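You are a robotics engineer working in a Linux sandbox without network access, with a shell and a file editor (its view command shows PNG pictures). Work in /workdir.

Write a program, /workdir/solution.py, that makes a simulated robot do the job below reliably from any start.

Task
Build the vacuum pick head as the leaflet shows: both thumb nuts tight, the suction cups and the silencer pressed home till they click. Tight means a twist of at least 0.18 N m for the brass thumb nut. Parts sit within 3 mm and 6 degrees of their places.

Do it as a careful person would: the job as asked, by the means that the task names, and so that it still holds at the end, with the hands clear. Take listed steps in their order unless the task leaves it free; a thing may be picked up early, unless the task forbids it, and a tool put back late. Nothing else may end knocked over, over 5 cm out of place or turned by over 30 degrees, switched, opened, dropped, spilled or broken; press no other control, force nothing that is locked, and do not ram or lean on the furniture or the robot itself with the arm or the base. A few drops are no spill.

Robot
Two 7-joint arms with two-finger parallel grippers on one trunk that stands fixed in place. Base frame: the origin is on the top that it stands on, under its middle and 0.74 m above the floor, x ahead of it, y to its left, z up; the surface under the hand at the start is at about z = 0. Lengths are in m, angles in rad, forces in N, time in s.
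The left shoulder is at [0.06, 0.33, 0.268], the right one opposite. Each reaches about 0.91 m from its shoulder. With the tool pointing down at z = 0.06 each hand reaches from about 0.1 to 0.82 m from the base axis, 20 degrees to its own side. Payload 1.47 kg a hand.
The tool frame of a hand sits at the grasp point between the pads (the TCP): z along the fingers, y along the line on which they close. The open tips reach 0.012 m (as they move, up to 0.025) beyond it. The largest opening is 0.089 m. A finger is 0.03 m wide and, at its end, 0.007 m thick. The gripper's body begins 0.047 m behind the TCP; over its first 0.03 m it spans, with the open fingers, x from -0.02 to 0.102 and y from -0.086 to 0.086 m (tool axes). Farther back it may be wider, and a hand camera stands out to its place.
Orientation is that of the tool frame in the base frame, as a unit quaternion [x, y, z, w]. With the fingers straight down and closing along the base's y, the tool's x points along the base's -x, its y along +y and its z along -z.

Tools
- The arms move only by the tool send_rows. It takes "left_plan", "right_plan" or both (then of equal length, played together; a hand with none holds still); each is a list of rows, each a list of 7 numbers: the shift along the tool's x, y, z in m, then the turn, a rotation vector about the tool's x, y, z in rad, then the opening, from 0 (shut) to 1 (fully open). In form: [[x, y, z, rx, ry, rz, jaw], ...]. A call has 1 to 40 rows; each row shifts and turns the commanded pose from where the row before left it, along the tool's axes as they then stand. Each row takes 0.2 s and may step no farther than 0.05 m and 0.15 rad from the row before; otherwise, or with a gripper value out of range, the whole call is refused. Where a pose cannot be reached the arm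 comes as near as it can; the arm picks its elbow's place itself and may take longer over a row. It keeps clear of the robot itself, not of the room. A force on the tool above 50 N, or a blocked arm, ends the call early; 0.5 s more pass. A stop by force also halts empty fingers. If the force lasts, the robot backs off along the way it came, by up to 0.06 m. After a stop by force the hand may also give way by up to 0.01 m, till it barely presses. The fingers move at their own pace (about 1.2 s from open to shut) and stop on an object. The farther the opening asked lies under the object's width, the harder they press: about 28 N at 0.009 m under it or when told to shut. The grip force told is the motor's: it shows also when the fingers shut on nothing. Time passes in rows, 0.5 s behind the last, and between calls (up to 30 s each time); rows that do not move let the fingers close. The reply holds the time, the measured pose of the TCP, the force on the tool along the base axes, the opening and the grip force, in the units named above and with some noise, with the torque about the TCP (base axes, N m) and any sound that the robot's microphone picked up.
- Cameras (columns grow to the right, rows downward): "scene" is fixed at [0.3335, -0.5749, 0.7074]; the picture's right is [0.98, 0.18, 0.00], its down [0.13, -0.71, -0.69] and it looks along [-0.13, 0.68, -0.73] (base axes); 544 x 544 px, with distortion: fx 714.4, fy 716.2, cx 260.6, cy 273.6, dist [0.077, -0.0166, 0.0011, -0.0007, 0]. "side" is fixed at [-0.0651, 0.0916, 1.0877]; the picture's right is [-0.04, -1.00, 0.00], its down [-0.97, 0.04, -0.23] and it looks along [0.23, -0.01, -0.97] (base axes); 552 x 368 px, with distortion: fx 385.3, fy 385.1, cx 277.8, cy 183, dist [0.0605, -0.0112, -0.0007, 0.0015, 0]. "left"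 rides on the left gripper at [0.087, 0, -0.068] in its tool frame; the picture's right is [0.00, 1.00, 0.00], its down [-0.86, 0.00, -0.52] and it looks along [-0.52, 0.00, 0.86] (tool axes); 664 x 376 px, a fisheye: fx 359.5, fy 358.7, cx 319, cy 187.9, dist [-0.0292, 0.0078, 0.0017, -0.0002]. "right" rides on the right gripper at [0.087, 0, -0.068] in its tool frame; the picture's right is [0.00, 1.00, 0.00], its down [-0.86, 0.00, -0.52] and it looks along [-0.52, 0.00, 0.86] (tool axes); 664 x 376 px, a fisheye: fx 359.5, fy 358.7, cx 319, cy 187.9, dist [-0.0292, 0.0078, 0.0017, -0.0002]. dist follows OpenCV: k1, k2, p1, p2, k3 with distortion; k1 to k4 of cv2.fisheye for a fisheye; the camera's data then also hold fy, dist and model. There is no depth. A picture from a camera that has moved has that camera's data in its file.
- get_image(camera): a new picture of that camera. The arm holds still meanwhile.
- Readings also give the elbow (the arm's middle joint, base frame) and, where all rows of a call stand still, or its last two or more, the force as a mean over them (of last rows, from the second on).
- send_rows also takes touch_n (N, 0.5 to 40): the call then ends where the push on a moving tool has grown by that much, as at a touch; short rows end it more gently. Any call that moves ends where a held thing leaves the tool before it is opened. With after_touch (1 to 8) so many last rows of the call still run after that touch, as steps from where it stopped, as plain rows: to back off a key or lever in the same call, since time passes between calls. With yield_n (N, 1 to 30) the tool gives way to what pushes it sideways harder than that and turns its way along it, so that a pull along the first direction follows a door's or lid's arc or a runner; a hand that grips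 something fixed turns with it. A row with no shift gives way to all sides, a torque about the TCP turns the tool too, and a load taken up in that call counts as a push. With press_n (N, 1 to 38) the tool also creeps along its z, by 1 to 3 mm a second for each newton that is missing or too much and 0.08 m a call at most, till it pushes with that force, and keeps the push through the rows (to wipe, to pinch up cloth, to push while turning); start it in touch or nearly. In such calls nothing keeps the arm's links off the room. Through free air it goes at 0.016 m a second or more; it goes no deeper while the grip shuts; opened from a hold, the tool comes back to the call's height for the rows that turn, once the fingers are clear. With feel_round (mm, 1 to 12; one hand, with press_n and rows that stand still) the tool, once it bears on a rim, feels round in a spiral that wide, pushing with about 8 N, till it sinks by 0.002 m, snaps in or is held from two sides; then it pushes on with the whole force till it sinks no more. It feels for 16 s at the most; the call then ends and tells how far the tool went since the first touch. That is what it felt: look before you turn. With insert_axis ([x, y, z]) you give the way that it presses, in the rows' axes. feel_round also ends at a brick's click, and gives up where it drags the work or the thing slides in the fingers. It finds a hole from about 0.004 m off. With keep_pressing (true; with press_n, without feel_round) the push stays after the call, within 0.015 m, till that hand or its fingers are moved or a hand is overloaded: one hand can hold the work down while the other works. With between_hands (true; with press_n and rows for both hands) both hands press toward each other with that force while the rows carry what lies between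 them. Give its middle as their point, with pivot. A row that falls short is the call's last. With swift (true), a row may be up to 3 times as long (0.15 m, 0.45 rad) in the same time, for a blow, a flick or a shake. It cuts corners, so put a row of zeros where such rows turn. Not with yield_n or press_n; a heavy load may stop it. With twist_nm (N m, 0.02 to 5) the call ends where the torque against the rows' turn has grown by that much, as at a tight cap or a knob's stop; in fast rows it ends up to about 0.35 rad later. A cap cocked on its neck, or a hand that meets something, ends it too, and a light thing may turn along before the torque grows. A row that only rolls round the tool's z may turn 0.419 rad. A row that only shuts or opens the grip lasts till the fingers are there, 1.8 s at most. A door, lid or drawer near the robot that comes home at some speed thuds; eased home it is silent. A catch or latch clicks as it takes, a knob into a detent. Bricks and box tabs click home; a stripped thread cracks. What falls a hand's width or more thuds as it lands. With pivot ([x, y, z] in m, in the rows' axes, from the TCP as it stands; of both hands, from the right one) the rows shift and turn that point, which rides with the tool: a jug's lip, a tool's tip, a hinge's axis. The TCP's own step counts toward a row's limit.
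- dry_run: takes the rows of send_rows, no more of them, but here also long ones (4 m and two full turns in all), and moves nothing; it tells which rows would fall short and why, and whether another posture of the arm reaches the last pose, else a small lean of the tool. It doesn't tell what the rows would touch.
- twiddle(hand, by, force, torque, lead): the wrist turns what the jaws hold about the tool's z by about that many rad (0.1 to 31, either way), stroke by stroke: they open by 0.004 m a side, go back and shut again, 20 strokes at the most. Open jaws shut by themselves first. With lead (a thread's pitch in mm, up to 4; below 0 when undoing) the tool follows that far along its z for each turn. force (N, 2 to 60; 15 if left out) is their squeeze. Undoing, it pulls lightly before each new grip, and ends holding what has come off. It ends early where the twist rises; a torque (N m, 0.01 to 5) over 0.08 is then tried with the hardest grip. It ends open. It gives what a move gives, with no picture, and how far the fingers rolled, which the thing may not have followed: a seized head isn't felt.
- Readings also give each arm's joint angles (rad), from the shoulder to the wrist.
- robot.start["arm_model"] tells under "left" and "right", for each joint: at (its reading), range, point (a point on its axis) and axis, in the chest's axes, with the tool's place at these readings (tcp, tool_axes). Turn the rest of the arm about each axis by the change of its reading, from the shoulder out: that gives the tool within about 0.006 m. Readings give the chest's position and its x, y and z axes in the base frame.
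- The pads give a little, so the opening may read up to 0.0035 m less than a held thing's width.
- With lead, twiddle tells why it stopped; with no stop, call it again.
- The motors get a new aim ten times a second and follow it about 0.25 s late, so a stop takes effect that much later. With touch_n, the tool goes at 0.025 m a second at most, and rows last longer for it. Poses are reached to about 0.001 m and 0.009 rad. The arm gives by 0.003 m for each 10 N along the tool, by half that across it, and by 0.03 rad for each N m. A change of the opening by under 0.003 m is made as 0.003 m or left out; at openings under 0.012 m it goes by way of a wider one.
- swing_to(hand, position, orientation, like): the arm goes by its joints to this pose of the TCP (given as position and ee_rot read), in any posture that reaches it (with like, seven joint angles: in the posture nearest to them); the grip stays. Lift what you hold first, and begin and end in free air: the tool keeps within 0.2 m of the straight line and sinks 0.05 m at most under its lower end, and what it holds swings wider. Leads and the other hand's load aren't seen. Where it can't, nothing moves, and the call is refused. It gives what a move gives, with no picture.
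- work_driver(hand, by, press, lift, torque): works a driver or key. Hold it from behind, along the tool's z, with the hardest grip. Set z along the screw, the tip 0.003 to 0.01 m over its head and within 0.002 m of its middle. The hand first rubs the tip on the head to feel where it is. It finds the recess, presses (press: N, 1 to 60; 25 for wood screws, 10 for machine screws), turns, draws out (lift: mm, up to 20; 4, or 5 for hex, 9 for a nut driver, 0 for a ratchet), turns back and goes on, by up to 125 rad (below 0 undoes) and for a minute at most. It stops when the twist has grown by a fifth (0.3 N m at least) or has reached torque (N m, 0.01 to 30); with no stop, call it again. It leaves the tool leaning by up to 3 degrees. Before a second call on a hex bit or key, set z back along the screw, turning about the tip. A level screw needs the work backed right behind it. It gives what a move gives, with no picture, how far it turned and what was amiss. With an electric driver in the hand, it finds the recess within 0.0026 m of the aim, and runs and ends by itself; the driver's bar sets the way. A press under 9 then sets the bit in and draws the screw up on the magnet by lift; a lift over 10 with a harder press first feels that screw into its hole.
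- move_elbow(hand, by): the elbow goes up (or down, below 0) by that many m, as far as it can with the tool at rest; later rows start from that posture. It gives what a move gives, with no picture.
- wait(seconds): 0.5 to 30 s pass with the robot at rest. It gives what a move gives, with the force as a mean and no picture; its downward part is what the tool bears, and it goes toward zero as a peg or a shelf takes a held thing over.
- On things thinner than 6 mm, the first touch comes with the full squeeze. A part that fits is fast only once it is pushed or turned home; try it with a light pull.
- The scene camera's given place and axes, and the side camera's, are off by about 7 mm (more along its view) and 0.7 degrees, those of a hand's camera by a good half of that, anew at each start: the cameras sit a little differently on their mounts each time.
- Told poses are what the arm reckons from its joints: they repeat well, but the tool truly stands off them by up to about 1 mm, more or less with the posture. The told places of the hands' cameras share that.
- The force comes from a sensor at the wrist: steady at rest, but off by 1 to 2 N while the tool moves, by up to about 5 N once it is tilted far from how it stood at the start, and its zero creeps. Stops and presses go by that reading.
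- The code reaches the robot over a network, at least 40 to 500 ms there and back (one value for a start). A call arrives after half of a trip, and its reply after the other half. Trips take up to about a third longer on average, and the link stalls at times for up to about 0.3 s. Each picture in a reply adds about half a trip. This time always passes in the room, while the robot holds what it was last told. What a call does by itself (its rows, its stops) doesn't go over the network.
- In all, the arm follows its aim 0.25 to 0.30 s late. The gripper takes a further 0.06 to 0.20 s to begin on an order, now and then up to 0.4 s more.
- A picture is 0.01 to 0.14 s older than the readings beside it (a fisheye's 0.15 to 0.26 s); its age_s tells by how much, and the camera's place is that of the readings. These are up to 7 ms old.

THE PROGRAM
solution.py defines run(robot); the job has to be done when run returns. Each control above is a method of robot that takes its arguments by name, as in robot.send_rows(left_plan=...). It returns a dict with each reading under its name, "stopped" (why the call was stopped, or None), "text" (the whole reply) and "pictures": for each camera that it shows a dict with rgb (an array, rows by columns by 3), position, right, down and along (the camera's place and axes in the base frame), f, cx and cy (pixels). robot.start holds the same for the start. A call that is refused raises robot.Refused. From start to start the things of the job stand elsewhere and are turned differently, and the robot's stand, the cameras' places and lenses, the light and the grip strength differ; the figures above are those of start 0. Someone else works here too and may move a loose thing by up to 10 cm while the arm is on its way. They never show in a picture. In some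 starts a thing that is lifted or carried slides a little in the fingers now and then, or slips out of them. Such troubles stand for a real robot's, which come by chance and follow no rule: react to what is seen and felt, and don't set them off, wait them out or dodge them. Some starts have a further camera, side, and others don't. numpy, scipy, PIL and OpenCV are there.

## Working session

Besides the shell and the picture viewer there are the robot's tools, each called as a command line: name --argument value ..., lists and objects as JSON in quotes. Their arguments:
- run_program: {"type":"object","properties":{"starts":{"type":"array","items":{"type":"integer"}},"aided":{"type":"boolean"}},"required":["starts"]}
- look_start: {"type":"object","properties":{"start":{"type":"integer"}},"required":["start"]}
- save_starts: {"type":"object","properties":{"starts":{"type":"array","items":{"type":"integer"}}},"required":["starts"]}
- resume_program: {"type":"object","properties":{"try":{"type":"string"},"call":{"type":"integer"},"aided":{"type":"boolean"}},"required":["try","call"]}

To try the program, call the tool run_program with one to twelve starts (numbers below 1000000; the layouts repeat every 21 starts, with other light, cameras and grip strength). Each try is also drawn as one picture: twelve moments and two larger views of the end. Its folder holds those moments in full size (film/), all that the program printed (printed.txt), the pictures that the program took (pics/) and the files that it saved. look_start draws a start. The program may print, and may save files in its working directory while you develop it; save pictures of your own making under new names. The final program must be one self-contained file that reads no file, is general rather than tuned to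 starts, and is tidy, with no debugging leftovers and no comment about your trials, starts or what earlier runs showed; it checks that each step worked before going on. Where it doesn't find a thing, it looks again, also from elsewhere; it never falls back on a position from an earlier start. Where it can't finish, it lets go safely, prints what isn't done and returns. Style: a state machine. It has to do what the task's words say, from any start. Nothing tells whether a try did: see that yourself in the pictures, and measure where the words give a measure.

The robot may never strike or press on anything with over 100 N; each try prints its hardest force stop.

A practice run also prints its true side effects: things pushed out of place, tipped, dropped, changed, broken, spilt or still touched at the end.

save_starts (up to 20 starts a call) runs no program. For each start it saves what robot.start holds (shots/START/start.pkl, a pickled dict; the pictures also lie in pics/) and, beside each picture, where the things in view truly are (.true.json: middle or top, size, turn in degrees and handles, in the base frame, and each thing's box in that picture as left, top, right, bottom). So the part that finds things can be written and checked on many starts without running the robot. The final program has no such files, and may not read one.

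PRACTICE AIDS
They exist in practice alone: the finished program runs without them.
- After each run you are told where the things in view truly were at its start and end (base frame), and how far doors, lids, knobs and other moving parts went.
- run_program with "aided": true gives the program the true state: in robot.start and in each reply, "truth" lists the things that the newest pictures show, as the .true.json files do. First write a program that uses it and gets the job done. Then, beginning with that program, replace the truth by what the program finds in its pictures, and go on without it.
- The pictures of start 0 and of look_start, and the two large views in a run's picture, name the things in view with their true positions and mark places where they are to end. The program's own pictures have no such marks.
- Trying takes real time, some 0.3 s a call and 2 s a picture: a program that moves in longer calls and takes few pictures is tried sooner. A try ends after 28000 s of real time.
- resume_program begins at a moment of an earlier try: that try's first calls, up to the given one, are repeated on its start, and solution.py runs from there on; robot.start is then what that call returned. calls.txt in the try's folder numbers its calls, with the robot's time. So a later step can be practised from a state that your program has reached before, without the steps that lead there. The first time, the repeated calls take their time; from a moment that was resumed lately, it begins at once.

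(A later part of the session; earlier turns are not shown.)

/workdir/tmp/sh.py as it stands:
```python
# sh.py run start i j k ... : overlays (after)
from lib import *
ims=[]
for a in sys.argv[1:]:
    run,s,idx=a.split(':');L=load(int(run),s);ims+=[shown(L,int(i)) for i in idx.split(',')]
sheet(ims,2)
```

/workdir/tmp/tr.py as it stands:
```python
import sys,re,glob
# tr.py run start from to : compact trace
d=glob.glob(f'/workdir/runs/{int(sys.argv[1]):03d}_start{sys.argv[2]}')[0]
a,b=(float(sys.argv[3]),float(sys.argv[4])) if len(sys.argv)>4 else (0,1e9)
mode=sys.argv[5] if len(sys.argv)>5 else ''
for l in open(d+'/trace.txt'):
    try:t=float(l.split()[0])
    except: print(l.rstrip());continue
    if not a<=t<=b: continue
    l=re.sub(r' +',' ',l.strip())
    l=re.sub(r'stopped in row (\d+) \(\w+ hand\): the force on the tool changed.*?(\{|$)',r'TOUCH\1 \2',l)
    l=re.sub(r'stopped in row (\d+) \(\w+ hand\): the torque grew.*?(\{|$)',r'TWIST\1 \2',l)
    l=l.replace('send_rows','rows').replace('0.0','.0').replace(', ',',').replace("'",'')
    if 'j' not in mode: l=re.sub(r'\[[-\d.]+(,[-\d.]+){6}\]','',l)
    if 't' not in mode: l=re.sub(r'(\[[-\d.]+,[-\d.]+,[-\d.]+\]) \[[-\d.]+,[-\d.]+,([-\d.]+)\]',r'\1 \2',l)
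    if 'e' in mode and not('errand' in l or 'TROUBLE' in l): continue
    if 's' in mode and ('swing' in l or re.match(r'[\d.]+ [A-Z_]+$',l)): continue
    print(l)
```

```bash
cd /workdir/tmp && python tr.py 033 171 150 300 | cut -c1-220 | head -120
```

```text
150.3 rows r 1 [0.3395 -0.2048 .0488] [-0.3,.0,0.2] .01 .0377 
151.7 rows r 4 [0.3381 -0.2053 0.1324] [-0.2,.0,0.2] .01 .0377 
152.8 picture 13
152.8 CHOOSE
152.8 errand left gasket att 0 -> gasket over the studs cost 4.2 open .064 lean -15 [.0254 0.5500 .0316] [0.3398 -0.2047 .0239] cpu 1.0
152.8 APPROACH
156.3 swing_to r 0 [0.2782 -0.6263 0.2631] [.0,-0.5,0.4] .0 .0377 
158.8 swing_to r 0 [-0.1849 -0.6203 0.4004] [-0.1,-0.3,0.1] .01 .0377 
160.6 swing_to l 0 [.0237 0.5600 0.1150] [-0.5,.0,-0.1] .02 .0636 
161.7 picture 14
161.7 CHOOSE
161.7 errand left gasket att 0 -> gasket over the studs cost 1.9 open .064 lean -15 [.0260 0.5484 .0316] [0.3398 -0.2047 .0239] cpu 0.9
161.7 GRASP
164.3 rows l 4 [.0249 0.5530 .0510] [.0,-0.5,-0.6] .01 .0636 
166.2 rows l 6 {touch_n: 4} [.0260 0.5482 .0316] [-0.1,-0.1,-0.4] .01 .0636 
168.1 rows l 1 [.0258 0.5484 .0318] [.0,-0.2,-0.2] .01 .048 
169.5 rows l 4 [.0246 0.5581 0.1155] [.0,-0.4,-0.3] .0 .048 
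169.5 CARRY
172.1 swing_to l 0 [0.3808 0.4492 0.1511] [-0.1,-0.1,-0.8] .0 .048 
174.4 swing_to l 0 [0.3136 -.0420 0.1957] [0.2,.0,-0.4] -.01 .048 
176.0 swing_to l 0 [0.4160 -0.1913 0.1253] [-0.3,.0,-0.7] .01 .048 
177.1 picture 15
177.1 LAY_IN
179.3 rows l 6 [0.3416 -0.1991 .0780] [-0.3,-0.3,-0.6] .01 .048 
181.6 rows l 14 {touch_n: 3} [0.3408 -0.1992 .0642] [-0.6,-0.6,-0.9] -.01 .048  TOUCH9 
182.9 rows l 2 [0.3406 -0.1992 .0621] [-1.4,-1.4,-0.6] -.09 .048 
183.9 rows l 2 [0.3408 -0.1997 .0600] [-1.6,.0,-0.1] -0.17 .048 
184.9 rows l 2 [0.3409 -0.1991 .0583] [-1.6,-1.4,0.2] -0.16 .048 
185.9 rows l 2 [0.3410 -0.1992 .0557] [-2.2,0.1,-0.5] -0.21 .048 
186.9 rows l 2 [0.3406 -0.1993 .0531] [-1.4,.0,-0.7] -0.12 .048 
187.9 rows l 2 [0.3409 -0.1997 .0516] [-1.9,-0.9,0.4] -0.17 .048 
188.7 rows l 1 [0.3409 -0.1993 .0510] [-2.5,-0.8,2.2] -0.21 .048 
189.5 rows l 1 [0.3410 -0.1993 .0507] [-2.7,1.3,3.2] -0.25 .048 
192.7 rows l 13 [0.3410 -0.1994 .0506] [-2.3,-1.4,1.8] -0.21 .048 
192.7 RELEASE
192.7 off gasket over the studs [-2.5,-0.2,-7.8]
193.9 rows l 1 [0.3421 -0.1993 .0491] [.0,0.1,-0.4] .01 .0641 
195.3 rows l 4 [0.3412 -0.1888 0.1325] [.0,-0.1,-0.3] .0 .0641 
196.4 picture 16
196.4 TROUBLE RELEASE the gasket is not home
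196.4 RECOVER
198.9 picture 17
198.9 CHOOSE
198.9 errand left gasket att 0 -> gasket over the studs cost 1.6 open .064 lean -18 [0.3409 -0.1990 .0516] [0.3409 -0.2043 .0240] cpu 1.4
198.9 GRASP
202.2 rows l 4 [0.3421 -0.1930 .0715] [-0.1,-0.1,-0.2] .01 .0641 
204.0 rows l 6 {touch_n: 4} [0.3415 -0.1993 .0530] [-0.3,.0,-0.3] .01 .0641 
206.0 rows l 1 [0.3413 -0.1988 .0530] [-1.8,-0.7,0.6] .03 .048 
206.0 LAY_IN
207.0 rows l 2 [0.3414 -0.1990 .0528] [-3.4,2.3,4.0] .03 .048 
207.8 rows l 1 [0.3414 -0.1991 .0528] [-4.0,3.2,5.8] .03 .048 
208.6 rows l 1 [0.3414 -0.1993 .0528] [-3.9,3.0,5.6] .03 .048 
209.4 rows l 1 [0.3414 -0.1994 .0528] [-3.4,2.5,7.0] .02 .048 
212.8 rows l 14 [0.3415 -0.1998 .0527] [-3.5,1.6,6.2] .05 .048 
216.0 rows l 13 [0.3414 -0.2000 .0527] [-3.5,1.5,6.2] .02 .048 
219.2 rows l 13 [0.3415 -0.2000 .0527] [-3.7,1.6,6.5] .03 .048 
222.6 rows l 14 [0.3415 -0.2000 .0527] [-3.6,1.4,6.3] .04 .048 
226.0 rows l 14 [0.3415 -0.2000 .0527] [-3.7,1.5,6.4] .04 .048 
226.0 RELEASE
226.0 off gasket over the studs [-2.7,0.6,-5.2]
227.6 rows l 1 [0.3415 -0.1998 .0527] [-0.5,-0.1,-0.4] .03 .0641 
229.0 rows l 4 [0.3421 -0.1861 0.1325] [-0.4,0.1,-0.4] .02 .0641 
230.1 picture 18
230.1 TROUBLE RELEASE the gasket is not home
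230.1 RECOVER
232.6 picture 19
232.6 CHOOSE
232.6 errand left gasket att 0 -> gasket over the studs cost 1.7 open .064 lean -18 [0.3413 -0.1994 .0516] [0.3413 -0.2046 .0241] cpu 1.3
232.6 GRASP
235.8 rows l 4 [0.3422 -0.1929 .0712] [-0.5,.0,-0.7] .03 .0641 
237.6 rows l 6 {touch_n: 4} [0.3421 -0.1994 .0527] [-0.5,-0.2,-0.5] .03 .0641 
239.5 rows l 1 [0.3418 -0.1997 .0526] [-3.0,-0.2,-0.2] .04 .048 
239.5 LAY_IN
240.5 rows l 2 [0.3418 -0.1998 .0525] [-3.9,1.8,2.9] .04 .048 
241.3 rows l 1 [0.3419 -0.1998 .0525] [-4.6,2.6,4.9] .05 .048 
242.1 rows l 1 [0.3419 -0.1998 .0525] [-4.5,2.6,4.8] .04 .048 
242.9 rows l 1 [0.3419 -0.1998 .0525] [-5.3,3.5,6.6] .06 .048 
246.5 rows l 15 [0.3419 -0.1999 .0524] [-5.2,3.7,6.8] .05 .048 
249.9 rows l 14 [0.3419 -0.1999 .0524] [-5.0,3.4,6.9] .05 .048 
252.9 rows l 12 [0.3420 -0.1999 .0524] [-5.0,3.7,6.8] .04 .048 
256.1 rows l 13 [0.3420 -0.1999 .0524] [-5.3,4.3,8.3] .04 .048 
259.7 rows l 15 [0.3420 -0.1999 .0524] [-5.5,4.4,8.5] .04 .048 
259.7 RELEASE
259.7 off gasket over the studs [-2.3,0.7,-5.2]
261.1 rows l 1 [0.3420 -0.1997 .0524] [-0.5,-0.1,-0.5] .03 .0641 
262.5 rows l 4 [0.3424 -0.1858 0.1308] [-0.4,-0.4,-0.7] .01 .0641 
263.6 picture 20
263.6 TROUBLE RELEASE the gasket is not home
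263.6 RECOVER
266.1 picture 21
266.1 CHOOSE
266.1 errand left gasket att 0 -> gasket over the studs cost 1.7 open .064 lean -18 [0.3414 -0.1996 .0516] [0.3414 -0.2048 .0241] cpu 1.2
266.1 GRASP
269.2 rows l 4 [0.3430 -0.1932 .0712] [-0.6,-0.2,-0.5] .03 .0641 
271.0 rows l 6 {touch_n: 4} [0.3420 -0.1998 .0530] [-0.7,-0.2,-0.6] .03 .0641 
272.9 rows l 1 [0.3417 -0.1997 .0530] [-3.1,-0.6,-0.3] .06 .048 
272.9 LAY_IN
273.9 rows l 2 [0.3417 -0.1998 .0529] [-4.8,2.0,4.8] .08 .048 
274.7 rows l 1 [0.3417 -0.1998 .0529] [-4.7,1.8,4.9] .08 .048 
275.6 rows l 1 [0.3418 -0.1999 .0529] [-5.4,2.7,6.4] .07 .048 
279.0 rows l 14 [0.3417 -0.2000 .0529] [-4.1,1.5,5.7] .05 .048 
282.4 rows l 14 [0.3418 -0.2001 .0529] [-3.9,3.4,6.5] .01 .048 
285.9 rows l 14 [0.3422 -0.2005 .0529] [-3.4,0.2,4.2] .08 .048 
286.6 rows l 1 [0.3422 -0.2005 .0529] [-3.9,1.0,6.0] 0.1 .048 
289.9 rows l 13 [0.3422 -0.2005 .0529] [-4.0,1.2,5.9] .08 .048 
293.3 rows l 14 [0.3422 -0.2005 .0529] [-4.1,1.4,5.9] .08 .048 
293.3 RELEASE
293.3 off gasket over the studs [-2.8,0.8,-5.7]
294.9 rows l 1 [0.3422 -0.2003 .0529] [-0.6,-0.3,-0.7] .03 .0641 
296.3 rows l 4 [0.3416 -0.1866 0.1309] [-0.8,-0.2,-0.8] .05 .0641 
297.4 picture 22
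297.4 TROUBLE RELEASE the gasket is not home
297.4 RECOVER
299.9 picture 23
299.9 CHOOSE
299.9 errand left gasket att 0 -> gasket over the studs cost 1.6 open .064 lean -18 [0.3419 -0.2000 .0516] [0.3419 -0.2052 .0240] cpu 1.3
299.9 GRASP
```

```bash
cd /workdir/tmp && export OMP_NUM_THREADS=1 && python tr.py 033 171 299 400 | cut -c1-200 | head -80; python sh.py 033:171:15,16,18,24; sed -n 1,140p ../dev/b_things.py
```

```text
299.9 picture 23
299.9 CHOOSE
299.9 errand left gasket att 0 -> gasket over the studs cost 1.6 open .064 lean -18 [0.3419 -0.2000 .0516] [0.3419 -0.2052 .0240] cpu 1.3
299.9 GRASP
303.1 rows l 4 [0.3425 -0.1943 .0724] [-0.9,-0.2,-0.5] .04 .0641 
304.6 rows l 5 {touch_n: 4} [0.3424 -0.2001 .0526] [-0.7,-0.1,-0.9] .04 .0641 
306.6 rows l 1 [0.3422 -0.2002 .0525] [-1.2,-0.3,-0.6] .03 .048 
306.6 LAY_IN
307.6 rows l 2 [0.3424 -0.2004 .0516] [-0.7,-0.8,1.6] .05 .048 
308.4 rows l 1 [0.3421 -0.2002 .0500] [-1.4,-0.1,3.1] .03 .048 
311.6 rows l 13 [0.3416 -0.2002 .0494] [-2.4,1.0,3.0] -.02 .048 
314.8 rows l 13 [0.3415 -0.2001 .0494] [-3.4,1.6,3.2] .03 .048 
318.0 rows l 13 [0.3415 -0.2000 .0494] [-3.2,1.3,3.5] .01 .048 
321.4 rows l 14 [0.3415 -0.1999 .0494] [-3.5,-0.7,2.4] .08 .048 
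324.6 rows l 13 [0.3415 -0.2000 .0493] [-2.9,-0.8,2.8] .08 .048 
324.6 RELEASE
324.6 off gasket over the studs [-0.8,-0.4,-2.6]
326.4 rows l 1 [0.3415 -0.2000 .0493] [-0.9,-0.1,-0.7] .05 .0643 
327.9 rows l 4 [0.3420 -0.1870 0.1315] [-1.0,-0.1,-0.7] .05 .0643 
328.9 picture 24
328.9 CHOOSE
328.9 errand left cup plate att 0 -> cup plate over the studs cost 2.2 open .064 lean -15 [0.1927 0.5339 .0255] [0.3414 -0.2047 .0280] cpu 3.2
328.9 APPROACH
334.0 swing_to l 0 [0.2747 -.0648 0.2012] [-1.0,-0.3,-0.6] .04 .0643 
336.8 swing_to l 0 [0.4104 0.3285 0.1522] [-0.8,-0.4,-0.4] .02 .0643 
338.8 swing_to l 0 [0.1871 0.5416 0.1095] [-0.8,-0.5,-0.8] .04 .0643 
339.9 picture 25
339.9 CHOOSE
339.9 errand left cup plate att 0 -> cup plate over the studs cost 2.0 open .064 lean -15 [0.1941 0.5333 .0254] [0.3414 -0.2047 .0280] cpu 2.6
339.9 GRASP
345.1 rows l 4 [0.1914 0.5379 .0447] [-0.8,-0.3,-0.7] .04 .0643 
346.7 rows l 5 {touch_n: 4} [0.1947 0.5338 .0257] [-0.9,-0.3,-0.6] .03 .0643 
348.6 rows l 1 [0.1944 0.5336 .0262] [-0.6,-0.3,-0.6] .04 .048 
35.0 rows l 4 [0.1878 0.5411 0.1098] [-0.8,.0,-2.9] .02 .048 
35.0 CARRY
352.2 swing_to l 0 [0.2800 0.3301 0.1498] [-0.8,-0.3,-2.9] .0 .048 
354.5 swing_to l 0 [0.4177 -0.1900 0.1387] [-0.7,-0.4,-3.3] .03 .048 
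355.6 picture 26
355.6 LAY_IN
357.8 rows l 6 [0.3424 -0.1999 .0910] [-0.8,-0.3,-3.0] .04 .048 
361.6 rows l 15 {touch_n: 3} [0.3422 -0.2000 .0639] [-1.6,-1.1,-1.7] -.04 .048 
362.4 rows l 1 [0.3424 -0.1999 .0622] [-1.4,0.2,-1.5] -.01 .048 
362.4 RELEASE
362.4 off cup plate over the studs [-1.0,0.4,-3.3]
363.6 rows l 1 [0.3424 -0.2000 .0622] [-0.7,-0.2,-0.7] .04 .0643 
365.0 rows l 4 [0.3426 -0.1888 0.1445] [-1.1,-0.3,-1.2] .05 .0643 
366.1 picture 27
366.1 TROUBLE RELEASE the cup plate is not home
366.1 RECOVER
368.7 picture 28
368.7 CHOOSE
368.7 errand left cup plate att 0 -> cup plate over the studs cost 2.1 open .064 lean -17 [0.3423 -0.2057 .0565] [0.3423 -0.2046 .0280] cpu 2.4
368.7 GRASP
373.9 rows l 4 [0.3430 -0.2003 .0758] [-0.9,-0.5,-0.7] .04 .0643 
375.7 rows l 5 {touch_n: 4} [0.3430 -0.2059 .0569] [-1.1,-0.4,-0.7] .05 .0643 
377.6 rows l 1 [0.3423 -0.2061 .0560] [-2.8,-2.2,-0.7] .08 .048 
377.6 LAY_IN
378.4 rows l 1 [0.3423 -0.2061 .0556] [-2.8,-2.8,-0.5] .09 .048 
379.3 rows l 1 [0.3421 -0.2061 .0551] [-3.1,-2.7,0.8] 0.11 .048 
380.1 rows l 1 [0.3421 -0.2061 .0548] [-3.2,-2.5,1.3] 0.11 .048 
380.9 rows l 1 [0.3423 -0.2062 .0534] [-3.6,-2.4,1.7] 0.1 .048 
380.9 RELEASE
380.9 off cup plate over the studs [-0.3,-.0,0.9]
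382.1 rows l 1 [0.3429 -0.2056 .0519] [-1.0,-0.1,-0.7] .05 .0643 
383.7 rows l 4 [0.3426 -0.1936 0.1351] [-1.1,-0.2,-0.9] .05 .0643 
384.8 picture 29
384.8 CHOOSE
384.8 errand left thumb nut att 0 -> thumb nut 1 tight cost 1.2 open .044 lean 0 [0.3463 .0247 .0319] [0.3418 -0.3011 .0359] cpu 0.5
384.8 APPROACH
387.7 swing_to l 0 [0.3463 .0241 0.1167] [-1.0,-0.2,-0.5] .0 .0643 
388.9 rows l 1 [0.3464 .0241 0.1167] [-1.2,-0.3,-0.5] .0 .0437 
39.0 picture 30
39.0 CHOOSE
39.0 errand left thumb nut att 0 -> thumb nut 1 tight cost 1.2 open .044 lean 0 [0.3468 .0262 .0319] [0.3418 -0.3011 .0359] cpu 0.4
39.0 GRASP
392.8 rows l 4 [0.3460 .0262 .0516] [-0.8,-0.3,-0.5] .0 .0437 
394.8 rows l 6 {touch_n: 4} [0.3469 .0260 .0324] [-1.1,-0.4,-0.7] .01 .0437 
396.2 rows l 1 [0.3468 .0260 .0323] [-1.2,-0.4,-0.7] .01 .0281 
397.6 rows l 4 [0.3467 .0258 0.1176] [-1.1,-0.1,-1.2] .0 .0281 
397.6 CARRY


# ------------------------------------------------------------------ things
# A thing's frame lies in the middle of its underside, with x along its length.

STUDS, MIDDLE, PORT = (-0.1215, 0.0725), -0.0245, 0.1215
BARBS = (-0.05, -0.025, 0.0, 0.025, 0.05)


def block(x, y, half_x, half_y, low, high, corner=0.0):
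    """A box with round corners: its pose, and its half sizes with the corners' radius."""
    return pose((x, y, (low + high) / 2)), (half_x, half_y, (high - low) / 2, corner)


def pillar(x, radius, low, high):
    return block(x, 0, radius, radius, low, high, radius)


def circle(x, radius, z, count=24):
    turns = (np.arange(count) + 0.5) * 2 * np.pi / count
    return np.c_[x + radius * np.sin(turns), radius * np.cos(turns), np.full(count, z)]


def lathe(x, profile):
    """Points on a turned shape, from pairs of height and radius."""
    return np.vstack([circle(x, radius, z) for z, radius in profile])


@dataclass
class Rim:
    """Edges across which a colour's channel falls; where a side shows, they lie lower by sink."""
    colour: str
    points: np.ndarray
    along: np.ndarray
    outward: np.ndarray
    sink: float = 0.0
    side: float = 0.0  # 1 if it shows only from above, -1 if only from below


def border(colour, frame, half_x, half_y, hole=False, sink=0.0):
    """The rim of a rectangle that lies in a frame's xy plane."""
    rows = []
    for axis, length, offset in ((0, half_x, half_y), (1, half_y, half_x)):
        along, outward = np.eye(3)[axis], np.eye(3)[1 - axis]
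        steps = np.linspace(-1, 1, int(np.clip(length / 0.004, 5, 26))) * (length - 0.002)
        rows += [(step * along + side * offset * outward, along, side * outward)
                 for side in (1, -1) for step in steps]
    points, along, outward = np.swapaxes(rows, 0, 1) @ frame[:3, :3].T
    return Rim(colour, points + frame[:3, 3], along, -outward if hole else outward, sink)


def bore(colour, x, radius, z, side=1):
    outward = circle(0, 1.0, 0.0, 12)
    return Rim(colour, outward * radius + [x, 0, z], np.cross(UP, outward), -outward, side=side)


def patches(colour, *boxes):
    """Rectangles (x, y, half sizes) of one colour with bare table round them, as seen from above."""
    return [(paint, x, y, half_x + grow, half_y + grow)
            for paint, grow in (("table", 0.013), (None, 0.004), (colour, -0.001))
            for x, y, half_x, half_y in boxes]


@dataclass(eq=False)
class Kind:
    name: str
    colour: str
    solids: list
    rims: list = ()     # edges to match in pictures
    knobs: list = ()    # colours and point clouds whose outlines are matched
    face: list = ()     # coloured rectangles to search for; round parts have none
    waist: float = 0.0  # height on which the pads are centred
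    levels: list = ()   # heights to which the finger tips may come down, the best first

    def __post_init__(self):
        self.round = not self.face
        for frame, size in self.solids[:1]:
            self.half_length, self.width, self.top = size[0], 2 * size[1], frame[2, 3] + size[2]


def lifted(z, x=0.0):
    return pose((x, 0, z))


MANIFOLD = Kind(
    "manifold", "dark",
    [block(0, 0, .137, .024, 0, .024)] + [pillar(x, .004, .024, .048) for x in STUDS],
    rims=[border("dark", lifted(.024), .1372, .024, sink=.024), bore("blue", PORT, .0035, .024)],
    knobs=[("blue", circle(PORT, .0075, .024))],
    face=patches("dark", (0, 0, .137, .024)) + [("blue", PORT, 0, .005, .005)], waist=.016, levels=[.006])
BARE_POCKET = Kind("pocket", "dark", [], rims=[border("pale", lifted(.024, MIDDLE), .062, .012, hole=True)])
BARE_STUDS = Kind("studs", "pale", [],
                  knobs=[("pale", lathe(x, [(.036, .0038), (.047, .0038), (.048, .003)])) for x in STUDS])
FILTER = Kind(
    "filter", "pale", [block(0, 0, .061, .011, 0, .013)],
    rims=[border("pale", lifted(.0125), .0607, .0107)],
    face=patches("pale", (0, 0, .061, .011)), waist=.011, levels=[.004])
GASKET = Kind(
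    "gasket", "red", [block(0, 0, .113, .024, 0, .004)],
    rims=[border("pale", lifted(.004), .113, .024), border("pale", lifted(.004), .064, .0131, hole=True),
          bore("pale", -.097, .0045, .004), bore("pale", .097, .0045, .004)],
    face=patches("red", (0, 0, .113, .024)) + [(None, 0, 0, .066, .015)], waist=.002, levels=[-.007, -.001])
PLATE = Kind(
    "cup plate", "pale", [block(0, 0, .113, .024, 0, .008)] + [pillar(x, .005, .008, .02) for x in BARBS],
    rims=[border("pale", lifted(.008), .113, .024),
          bore("pale", -.097, .0045, .008), bore("pale", .097, .0045, .008)],
    knobs=[("gold", np.vstack([circle(0, .006, z, 6)[:, [1, 0, 2]] + [x, 0, 0] for z in (.008, .012)]
                              + [circle(x, .0023, .02, 12)])) for x in BARBS],
    face=patches("pale", (0, 0, .113, .024)) + [("gold", x, 0, .004, .004) for x in BARBS],
    waist=.005, levels=[-.003, .001])
NUT = Kind(
    "thumb nut", "gold", [pillar(0, .014, 0, .016)],
    rims=[bore("pale", 0, .004, .016), bore("pale", 0, .004, 0, side=-1)],
    knobs=[("gold", lathe(0, [(.005, .0138), (.016, .0138)]))], waist=.012, levels=[.003, .008])
CUP = Kind(
    "suction cup", "blue", [pillar(0, .0075, 0, .025)],
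    knobs=[("blue", lathe(0, [(0, .0067), (.0137, .0075), (.025, .0075)]))],
    waist=.019, levels=[.006, .012, .017])
SILENCER = Kind(
    "silencer", "gold", [pillar(0, .0076, .008, .039), pillar(0, .004, 0, .008)],
    knobs=[("gold", lathe(0, [(.0125, .0074), (.038, .0074), (.039, .0064)]))],
    waist=.03, levels=[.017, .026])
BOARD = Kind(
    "peg board", "pale", [block(0, 0, .135, .025, 0, .016), block(0, 0, .11, .002, .016, .021)],
    rims=[border("pale", lifted(.016), .135, .025)], face=patches("pale", (0, 0, .135, .025)))
REST = Kind(
    "plate rest", "pale",
    [block(x, 0, .005, .08, 0, .014) for x in (-.078, .078)] + [block(0, 0, .073, .007, 0, .006)],
    rims=[border("pale", lifted(.014, x), .005, .08) for x in (-.078, .078)]
    + [border("pale", lifted(.006), .073, .007)],
    face=patches("pale", (-.078, 0, .005, .08), (.078, 0, .005, .08), (0, 0, .073, .007)))
SHEET = pose((0, -.018, .133), (rad(59.5), 0, 0))
EASEL = Kind(
    "leaflet", "pale", [block(0, 0, .21, .0965, 0, .004), (SHEET @ lifted(-.05), (.21, .154, .05, 0))],
    rims=[border("pale", SHEET, .21, .153)],
    face=[("table", 0, -.1, .235, .025), (None, 0, 0, .214, .1), ("pale", 0, -.07, .21, .025)])
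WALL = Kind("wall", "pale", [block(0, 0, .01, 1.5, 0, .38)])
COLUMN = Kind("arm's base", "pale", [pillar(0, .077, .037, .095), pillar(0, .066, .095, .17)])
POST = Kind("post", "dark", [pillar(0, .05, 0, .05), block(-.003, 0, .077, .03, .082, .109, .008)])
FLAT_KINDS = (EASEL, GASKET, MANIFOLD, PLATE, BOARD, REST, FILTER)
```

View /workdir/tmp/m.png

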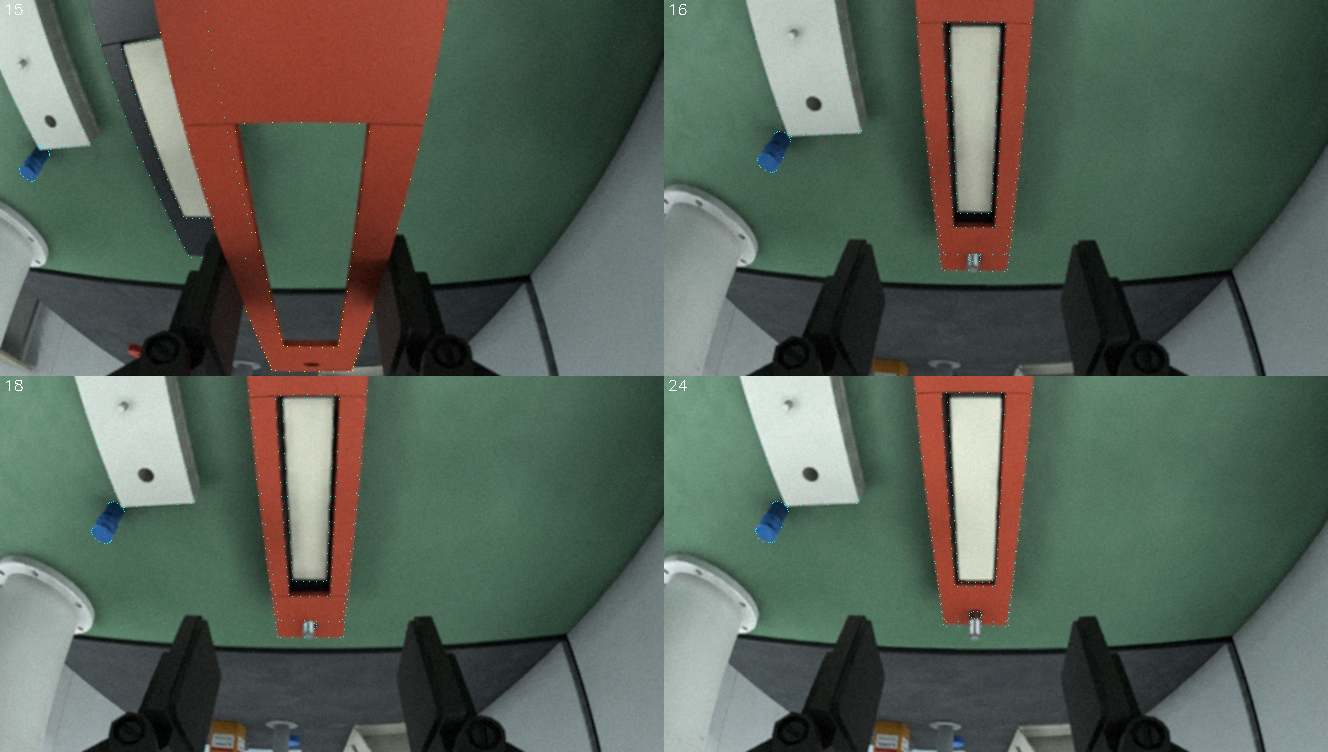

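```bash
cd /workdir && cat dev/z_log.py && cat tmp/lib.py && sed -n 140,260p dev/b_things.py
```

```text
# ---- development logging (not part of the final program)
import pickle, time, traceback, base64
RESUME=''
def run(robot):
    log=[]; last={}; tr=open('trace.txt','w',buffering=1); cpu=[time.process_time()]
    def say(*a): print(f"{last.get('clock',0):7.1f}",*a,file=tr)
    def f3(v): return '['+' '.join(f'{x:.4f}' for x in v)+']'
    class R:
        Refused=robot.Refused; start=robot.start
        def __getattr__(s,n):
            def f(**k):
                r=getattr(robot,n)(**k)
                if 'left_position' in r: last.update({a:v for a,v in r.items() if a not in('pictures','truth','text')})
                h=k.get('hand') or k.get('camera') or ('left' if 'left_plan' in k else 'right')
                if n=='get_image':
                    p=dict(r['pictures'][h]); p['png']=cv2.imencode('.png',p.pop('rgb'))[1]
                    log.append(dict(cam=h,pic=p,read=dict(last),truth=r.get('truth'),before=snap())); say('  picture',len(log)-1)
                elif n=='dry_run':
                    if 'every row is in reach' not in r['text']: say('  dry_run',r['text'][:300].replace('\n',' '))
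                elif n!='wait':
                    o={a:b for a,b in k.items() if a in('touch_n','press_n','feel_round','twist_nm')}
                    ex={a:b for a,b in r.items() if not a.startswith(('left','right','chest','stop')) and a not in('text','truth','pictures','clock','head pan, tilt')}
                    say('  ',n,h[0],len(k.get(h+'_plan',[])),o or '',f3(r[h+'_position']),r[h+'_force'],r[h+'_wrist_torque'],r[h+'_opening'],np.round(r[h+'_joint angles'],1).tolist(),(r['stopped'] or '')[:110],ex or '')
                    if n=='swing_to' and np.abs(np.array(r[h+'_joint angles'])-k['like']).max()>.2: say('  POSTURE OFF',np.round(k['like'],1))
                return r
            return f
    job=Job(R())
    def pack(t): return dict(kind=t.kind.name,frame=t.frame.copy(),seen_from=t.seen_from,fresh=t.fresh,fitted={SEATS.index(s):z.copy() for s,z in t.fitted.items()})
    def snap():
        w=job.world; e=job.errand
        if not w: return None
        return dict(things=[pack(t) for t in w.things],missing=[pack(t) for t in w.missing],edges=w.edges,held=pack(e.thing) if job.holding else None,hold=e.hold.copy() if job.holding else None,todo=len(job.todo),mounts={h:a.mount for h,a in job.arms.items()},tints={h:a.tint for h,a in job.arms.items()})
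    look=job.look
    def look2():
        look(); log[-1]['after']=snap()
    job.look=look2
    for st in State:
        if st is State.END: continue
        def wrap_state(fn,name):
            def g():
                say(name); t=time.process_time()
                if name=='RELEASE' and job.errand.seat: say('  off',job.errand.seat.name,np.round(1e3*(inverse(job.errand.place)@job.arm.tool)[:3,3],1).tolist())
                try: nxt=fn()
                except Exception as x:
                    say('TROUBLE',name,x); print(f"[{last.get('clock',0):.0f} p{len(log)-1}]",end=' ')
                    if not isinstance(x,(Trouble,robot.Refused)):
                        traceback.print_exc(file=tr); fr=traceback.extract_tb(x.__traceback__)[-1]; print('BUG',fr.name,fr.lineno,end=' '); job.troubles+=5
                    raise
                finally: cpu.append(time.process_time()-t)
                e=job.errand
                if name=='CHOOSE' and nxt in(State.APPROACH,State.GRASP,State.DRAG): say('  errand',e.hand,e.thing.kind.name,'att',attitude(e.thing),'->',e.seat.name if e.seat else 'aside' if e.hold is not None else 'DRAG',f'cost {e.cost:.1f} open {e.opening:.3f} lean {np.degrees(np.arcsin(e.pick[2,0])):.0f}',f3(e.pick[:3,3]),f3(e.target[:3,3]),f'cpu {cpu[-1]:.1f}')
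                return nxt
            return g
        setattr(job,st.name.lower(),wrap_state(getattr(job,st.name.lower()),st.name))
    if RESUME:
        sn=pickle.loads(base64.b64decode(RESUME));K={k.name:k for k in (*FLAT_KINDS,*PARTS)}
        def unpack(t): return Thing(K[t['kind']],t['frame'].copy(),t['seen_from'],t['fresh'],{SEATS[i]:lifted(z,SEATS[i].x) if np.ndim(z)==0 else z for i,z in t['fitted'].items()})
        def survey():
            w=job.world=World.__new__(World);w.things=[unpack(t) for t in sn['things']];w.missing=[unpack(t) for t in sn['missing']];w.edges=sn['edges'];w.lost_at={}
            job.todo=SEATS[len(SEATS)-sn['todo']:len(SEATS)-sn['todo']+sn['n']];job.arm=job.arms[sn['hand']];job.planner=Planner(w,job.arm)
            for h,a in job.arms.items(): a.mount,a.tint=sn['mounts'][h],sn['tints'][h]
            job.arm.send([np.zeros(6)]);job.arm.swing(job.arm.joints,job.arm.tool);job.look();exec(sn['code'],globals(),dict(job=job,say=say));return State.CHOOSE
        job.survey=survey
    try: job.run()
    except Exception: traceback.print_exc(limit=-4,file=tr); print(traceback.format_exc(limit=-3))
    print(f"clock {last.get('clock')} pictures {len(log)} cpu {sum(cpu[1:]):.0f}")
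    pickle.dump(log,open('log.pkl','wb'))
import pickle,sys,time,glob,os
sys.path.insert(0,'/workdir/tmp');from mont import mont
exec(''.join(open(f).read() for f in sorted(glob.glob('/workdir/dev/[a-f]_*.py'))))
def tool_read(d,h): return pose(d[h+'_position'],Rotation.from_quat(d[h+'_ee_rot']).as_rotvec())
def rbeads(d,h):
    o=OTHER[h];T,b=arm_at(o,d[o+'_joint angles']);own=arm_at(h,d[h+'_joint angles'])[1][BEAD_LINK<3]
    return np.vstack([POST_BEADS,base_beads('left'),base_beads('right'),b,own,place_beads(T,BODY_BEADS)])
def view_of(l,mounts=None,cols=None):
    h=l['cam'];d=l['read'];v=View(l['pic'],tool_read(d,h),d[h+'_opening'],rbeads(d,h),MOUNT if mounts is None else mounts[h],cols[h] if cols else table_colour([l['pic']]));v.hand=h;v.raw=l['pic']['rgb'];return v
def survey_log(s): return pickle.load(open(glob.glob(f'/workdir/runs/0[01][09]_start{s}/log.pkl')[0],'rb'))
def colours_of(L): return {h:table_colour([l['pic'] for l in L if l['cam']==h]) for h in HANDS if any(l['cam']==h for l in L)}
PAL={'table':(0,90,0),'blue':(255,80,0),'gold':(0,220,255),'red':(0,0,255),'pale':(255,255,255),'dark':(120,0,120)}
def classes(v):
    im=np.full(v.raw.shape,60,np.uint8)
    for c in PAL: im[v.masks[c]>0]=PAL[c]
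    im[np.isfinite(v.cover)]//=2
    return im
def draw(v,members,im=None,K=1,col=(255,0,255)):
    if im is None: im=cv2.resize(v.raw[...,::-1],None,fx=K,fy=K,interpolation=cv2.INTER_CUBIC)
    for kind,F in members:
        p,n,c=v.outline(kind,F);ok=v.shows(p,Solids([]))
        for u in v.project(p[ok]) if ok.any() else []: cv2.circle(im,tuple(np.round((u+.5)*K-.5).astype(int)),K//2,col,-1)
    return im
NAMES={'vacuum manifold':MANIFOLD,'sintered filter':FILTER,'hard gasket':GASKET,'cup plate':PLATE,'brass thumb nut':NUT,'suction cup':CUP,'plug-in silencer':SILENCER,'peg board':BOARD,'plate rest':REST,'pick head leaflet':EASEL}
def truth_of(L):
    T={}
    for l in L:
        for t in l['truth'] or []:
            if t['name'] in NAMES: T[(t['name'],tuple(np.round(t['centre'][:2],2)))]=t
    return list(T.values())
def compare(things,T,tol=.004):
    out=[];left=list(things);errs=[]
    for t in T:
        k=NAMES[t['name']];c=np.array(t['centre'])
        mid=lambda x:carry(x.frame,(0,0,t['size'][2]/2 if not k.round else k.top/2))
        cand=[x for x in left if x.kind is k and np.linalg.norm(mid(x)-c)<.03]
        if not cand: out.append(f"MISS {k.name}{c.tolist()}");continue
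        x=min(cand,key=lambda x:np.linalg.norm(mid(x)-c));left.remove(x);e=mid(x)-c;errs.append((k,e))
        per=360 if k in(MANIFOLD,EASEL) else 180
        dy=0 if k.round else (np.degrees(yaw_of(x.frame))-t['yaw']+per/2)%per-per/2
        dt=np.degrees(np.arccos(np.clip(x.frame[2,2],-1,1)))-t['tilt']
        if np.linalg.norm(e)>tol or abs(dy)>2 or abs(dt)>5: out.append(f"{k.name} e{(e*1e3).round().astype(int).tolist()} y{dy:.0f} t{dt:.0f}/{t['tilt']}")
    out+=[f"EXTRA {x.kind.name}{x.middle.round(3).tolist()}" for x in left]
    return out,errs
KINDS={k.name:k for k in NAMES.values()}
def load(run,s):
    L=pickle.load(open(f'/workdir/runs/{run:03d}_start{s}/log.pkl','rb'))
    return L
def dec(l):
    if 'rgb' not in l['pic']: l['pic']['rgb']=cv2.imdecode(l['pic']['png'],1)
    return l
def unpack(t): return Thing(KINDS[t['kind']],t['frame'].copy(),t['seen_from'],t['fresh'],{SEATS[i]:lifted(z,SEATS[i].x) if np.ndim(z)==0 else z for i,z in t['fitted'].items()})
def world_of(sn):
    w=World.__new__(World);w.things=[unpack(t) for t in sn['things']];w.missing=[unpack(t) for t in sn['missing']];w.edges=sn['edges'];w.lost_at={};return w
def first_snap(L): return next(l['before'] for l in L if l['before'])
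def view_at(L,i):
    sn=L[i]['before'] or first_snap(L);return view_of(dec(L[i]),sn['mounts'],sn['tints'])
def shown(L,i,which='after',K=1,crop=None):
    v=view_at(L,i);sn=L[i].get(which) or L[i]['before'] or first_snap(L);w=world_of(sn)
    im=draw(v,[m for t in w.things if not t.fresh for m in t.placed()],K=K,col=(255,0,255))
    im=draw(v,[m for t in w.things if t.fresh for m in t.placed()],im,K=K,col=(255,255,0))
    if sn['held']: im=draw(v,unpack(sn['held']).placed(),im,K=K,col=(0,255,255))
    if crop: im=im[crop[1]*K:crop[3]*K,crop[0]*K:crop[2]*K]
    im=np.ascontiguousarray(im);cv2.putText(im,str(i),(3,14),0,.5,(255,255,255),1);return im
def sheet(ims,cols=2,out='/workdir/tmp/m.png'):
    h=max(i.shape[0] for i in ims);w=max(i.shape[1] for i in ims);rows=-(-len(ims)//cols)
    o=np.zeros((rows*h,cols*w,3),np.uint8)
    for n,i in enumerate(ims): o[n//cols*h:n//cols*h+i.shape[0],n%cols*w:n%cols*w+i.shape[1]]=i
    cv2.imwrite(out,o)
def brief(t): return f"{t.kind.name[:8]}{(t.middle*1e3).round().astype(int).tolist()}{'*' if t.fresh else ''}"+(f"a{attitude(t)}" if attitude(t) else '')
class FA: pass
def planner_at(L,i,which='after'):
    l=L[i];w=world_of(l[which]);a=FA();a.hand=l['cam'];a.joints=np.array(l['read'][a.hand+'_joint angles']);a.tool=tool_read(l['read'],a.hand)
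    p=Planner(w,a);return p,w,a
def parts_gap(space,q,opening,load=NO_LOAD):
    tools,links=arm_at(space.hand,q);out={}
    o=OTHER[space.hand];ob=arm_beads(o,posture(o,parked(o))[0])
    mine={'fing':place_beads(tools,finger_beads(opening)),'body':place_beads(tools,BODY_BEADS),**{f'L{n}':links[:,BEAD_LINK==n] for n in range(2,7)}}
    if len(load): mine['load']=place_beads(tools,load)
    theirs={'post':POST_BEADS[None],'other':ob[None],**{f'own{n}':links[:,BEAD_LINK==n] for n in range(0,4)}}
    for a,A in mine.items():
        for b,B in theirs.items():
            if a[0]=='L' and b[:3]=='own' and int(a[1])-int(b[3])<3: continue
            d=np.linalg.norm(A[:,:,None,:3]-B[:,None,:,:3],axis=-1)-A[:,:,None,3]-B[:,None,:,3]
            d=d.min(axis=(1,2));out[a+'/'+b]=(round(1e3*d.min()),int(d.argmin()))
    return dict(sorted(out.items(),key=lambda x:x[1])[:4])
FLAT_KINDS = (EASEL, GASKET, MANIFOLD, PLATE, BOARD, REST, FILTER)
PARTS = (MANIFOLD, FILTER, GASKET, PLATE, NUT, CUP, SILENCER)


@dataclass(eq=False)
class Seat:
    """A part's place along the manifold, and the heights of its underside on the way there."""
    name: str
    kind: Kind
    x: float
    entry: float  # where it meets the manifold if it is off centre
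    sunk: float   # how deep the hand brings it before it is let go, pressed or turned
    home: float

    @property
    def place(self):
        return lifted(self.home, self.x)

    def is_home(self, place):
        """Whether a flat part that has this place on the manifold lies all the way down, at both ends."""
        return abs(place[2, 3] - self.home) + abs(place[2, 0]) * 0.86 * self.kind.half_length < 0.0048


SEATS = ([Seat("filter in its pocket", FILTER, MIDDLE, .024, .0205, .0145),
          Seat("gasket over the studs", GASKET, MIDDLE, .048, .032, .024),
          Seat("cup plate over the studs", PLATE, MIDDLE, .048, .032, .028)]
         + [Seat(f"thumb nut {n + 1} tight", NUT, x, .048, .0434, .036) for n, x in enumerate(STUDS)]
         + [Seat(f"suction cup {n + 1} clicked home", CUP, MIDDLE + x, .048, .0402, .0402)
            for n, x in enumerate(BARBS)]
         + [Seat("silencer clicked home", SILENCER, PORT, .024, .017, .016)])


@dataclass(eq=False)
class Thing:
    kind: Kind
    frame: np.ndarray
    seen_from: float = 1.0                       # distance of the best look at it
    fresh: bool = False                          # whether the newest picture placed it
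    fitted: dict = field(default_factory=dict)   # seats that are taken, with each part's place

    def members(self):
        """Its own kind and those of the parts on it, each with its place in the thing's frame."""
        return [(self.kind, np.eye(4))] + [(seat.kind, place) for seat, place in self.fitted.items()]

    def features(self):
        """The members whose edges show in pictures."""
        kinds = {seat.kind for seat in self.fitted}
        bare = [kind for kind, cover in ((BARE_POCKET, FILTER), (BARE_STUDS, GASKET))
                if self.kind is MANIFOLD and cover not in kinds]
        own, *parts = self.members()
        return ([own] + [(kind, np.eye(4)) for kind in bare]
                + [(kind, place) for kind, place in parts if PLATE not in kinds or kind not in (FILTER, GASKET)])

    def placed(self):
        return [(kind, self.frame @ place) for kind, place in self.members()]

    @property
    def middle(self):
        return carry(self.frame, (0, 0, self.kind.top / 2))

    def beads(self):
        """Spheres along its solids' edges, in its own frame."""
        out = []
        for kind, place in self.members():
            for frame, (half_x, half_y, half_z, corner) in kind.solids:
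                radius = min(half_y, half_z)
                counts = np.ceil((np.array([half_x, half_y, half_z]) - radius) / max(radius, 0.006)) + 1
                spans = [np.linspace(radius - half, half - radius, int(min(count, 12)))
                         for half, count in zip((half_x, half_y, half_z), counts)]
                points = np.array(list(itertools.product(*spans)))
                points = points[np.hypot(*points[:, :2].T) <= (corner or 1)]
                out.append(np.c_[carry(place @ frame, points), np.full(len(points), radius)])
        return np.vstack(out)


def resting(kind, quarters):
    """A part's frame over the point below its middle, tipped by so many quarter turns."""
    tipped = about(1, quarters * np.pi / 2)
    return lifted(np.abs(tipped[2, :3]) @ (kind.width, 0, kind.top) / 2) @ tipped @ lifted(-kind.top / 2)


def attitude(thing):
    """Whether it stands (0), lies (1) or stands on its head (2)."""
    return int(round(np.arccos(np.clip(thing.frame[2, 2], -1, 1)) / (np.pi / 2)))


def aslant(thing, by=rad(8)):
    """Whether a flat thing leans on something with one of its long edges."""
    return not thing.kind.round and abs(thing.frame[2, 1]) > np.sin(by)


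def stance(thing):
    """The frame below its middle over which the fingers come down."""
    if aslant(thing):
        roll = np.arctan2(thing.frame[2, 1], thing.frame[2, 2])
        return shifted(thing.frame @ about(0, -roll), -thing.kind.width / 2 * abs(np.sin(roll)) * UP)
    return thing.frame @ inverse(resting(thing.kind, attitude(thing)))


class Solids:
    """The bodies of some things, for distances and lines of sight."""
    FACES = unit(np.array([[1, 0, 0], [0, 1, 0], [0, 0, 1], [1, 1, 0], [1, -1, 0]], float))

    def __init__(self, members):
        self.solids = [(inverse(frame @ place), np.array(size))
                       for kind, frame in members for place, size in kind.solids]

    @classmethod
    def of(cls, things):
        return cls([member for thing in things for member in thing.placed()])

    def __add__(self, other):
        both = Solids([])
        both.solids = self.solids + other.solids
        return both

    def distance(self, points, enough=0.08):
        """Distance of points from the nearest body, negative inside, and at most enough."""
        spread = points.reshape(-1, 3)
        out = np.full(len(spread), enough)
        for into, size in self.solids:
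```

```bash
cd /workdir && cat dev/e_arms.py
```

```text
# ------------------------------------------------------------ driving an arm

GIVE = np.array([0.00012, 0.00012, 0.00035])  # a little less than the arm yields to each newton


class Arm:
    """One arm: the pose and opening it was last told, and its newest readings."""

    def __init__(self, robot, hand):
        self.robot, self.hand, self.clicked = robot, hand, False
        self.note(robot.start)
        self.aim, self.width, self.free_force = self.tool, self.opening, self.force
        self.mount, self.tint = MOUNT, None

    def note(self, reply):
        def read(name):
            return np.array(reply[f"{self.hand}_{name}"], float)
        self.tool = pose(read("position"), Rotation.from_quat(read("ee_rot")).as_rotvec())
        self.joints, self.opening = read("joint angles"), float(read("opening"))
        self.wrist = SIDE[self.hand] * self.joints[6]  # grows as the tool turns about its z
        self.force, self.torque = read("force"), read("wrist_torque")
        self.clicked |= "snap" in str(reply.get("heard"))

    @property
    def load(self):
        """How hard it pushes down."""
        return self.force[2] - self.free_force[2]

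    def call(self, control, **arguments):
        """Use a control and take its readings; tells whether it was stopped."""
        reply = getattr(self.robot, control)(**arguments)
        self.note(reply)
        if reply["stopped"]:
            self.aim = self.tool
        return bool(reply["stopped"])

    def plan(self, rows):
        jaw = min(self.width / WIDEST, 1.0)
        return {f"{self.hand}_plan": [[*map(float, row), jaw] for row in rows]}

    def send(self, rows, **options):
        return self.call("send_rows", **self.plan(rows), **options)

    def rows(self, way, step):
        """Rows that lead in straight lines through some poses."""
        rows = []
        for start, end in zip([self.aim, *way], way):
            change = inverse(start) @ end
            shift, turn = change[:3, 3], turn_of(change)
            count = int(max(1, np.ceil(np.linalg.norm(shift) / step), np.ceil(np.linalg.norm(turn) / 0.14)))
            rows += [np.r_[carry(pose(turn=-turn * n / count), shift), turn] / count for n in range(count)]
        return rows

    def reaches(self, way):
        reply = self.robot.dry_run(**self.plan(self.rows(way, 0.03)))
        return "every row is in reach" in reply["text"]

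    def go(self, *way, step):
        """Move through some poses; tells whether it was stopped."""
        rows, self.aim = self.rows(way, step), way[-1]
        return self.send(rows)

    def move(self, *way):
        """Move through free air."""
        if self.go(*way, step=0.03) or distance(self.tool, self.aim) > 0.008:
            self.aim = self.tool
            raise Trouble("a move was cut short")
        self.free_force = self.force

    def feel(self, goal, force, step=0.004):
        """Move toward a pose till the push grows by a force; tells whether it did."""
        rows, self.aim = self.rows([goal], step), goal
        return self.send(rows, touch_n=force)

    def swing(self, joints, tool=None, halvings=4):
        """Go by the joints to a posture; if that is refused, in two halves, and the last bit by rows."""
        tool = arm_at(self.hand, joints)[0] if tool is None else tool
        try:
            if self.call("swing_to", hand=self.hand, position=tool[:3, 3].tolist(), like=joints.tolist(),
                         orientation=Rotation.from_matrix(tool[:3, :3]).as_quat().tolist()):
                raise Trouble("a swing was stopped")
            self.aim = tool
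        except self.robot.Refused:
            if np.abs(joints - self.joints).max() > 0.3 and halvings:
                self.swing((self.joints + joints) / 2, halvings=halvings - 1)
                self.swing(joints, tool, halvings - 1)
            elif np.abs(joints - self.joints).max() < 0.4 and self.reaches([tool]):
                self.move(tool)
            else:
                raise Trouble("a swing was refused") from None

    def travel(self, space, tool, load=NO_LOAD):
        *stops, end = space.route(self.joints, tool, self.opening, load)
        for joints in stops:
            self.swing(joints)
        self.swing(end, tool)

    def bear(self, push, leash=0.03):
        """Push straight down with a force, or pull, and give way to all side forces.

        It ends at a click, or where the tool has gone as far as the leash; tells whether the force was reached.
        """
        start, clicked = self.tool, self.clicked
        for _ in range(14):
            excess = self.force - self.free_force - push * UP
            if np.all(np.abs(excess) < np.array([3, 3, 1]) * (1 + 0.03 * push)):
                return True
            if self.clicked != clicked or distance(self.tool, start) > leash:
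                break
            step = GIVE * excess
            if self.go(shifted(self.aim, step * min(0.004 / np.linalg.norm(step), 1)), step=0.0021):
                break
        return False

    def lower(self, height, push):
        """Go straight down to a height, pushing with no more than a force; tells whether something bears."""
        if self.tool[2, 3] > height + 0.003 and self.load < 1.5:
            self.feel(shifted(self.aim, (height - self.tool[2, 3]) * UP), 3, 0.002)
        for _ in range(16):
            way = self.tool[2, 3] - height
            if way < 0.0005 or self.load > push - 1:
                break
            self.go(shifted(self.aim, -min(way, GIVE[2] * (push - self.load)) * UP), step=0.0021)
        return self.load > 2.5

    def rub(self, way):
        """Slide to and fro by a shift."""
        self.go(shifted(self.aim, way), shifted(self.aim, -way), self.aim, step=0.001)

    def feel_round(self, push):
        """Feel round for the way in, pushing straight down, and ease off again."""
        self.send([np.zeros(6)] * 5, press_n=push, feel_round=4, insert_axis=(-self.aim[2, :3]).tolist())
        self.bear(0)
        self.aim = self.tool

    def roll(self, angle, step, lead=0.0, **options):
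        """Turn about the fingers' axis, following a thread's lead; tells whether it was stopped."""
        count = int(abs(angle) / step) + 1
        row = np.array([0, 0, lead / (2 * np.pi), 0, 0, 1]) * angle / count
        self.aim = self.aim @ pose(row[:3] * count, row[3:] * count)
        return self.send([row] * count, **options)

    def grips(self, width):
        return self.width == 0 and abs(self.opening - width) < 0.004

    def grip(self, width):
        if abs(width - self.width) > 0.001:
            self.width = width
            self.send([np.zeros(6)])

    def picture(self):
        self.call("wait", seconds=0.5)
        return self.robot.get_image(camera=self.hand)["pictures"][self.hand]
```

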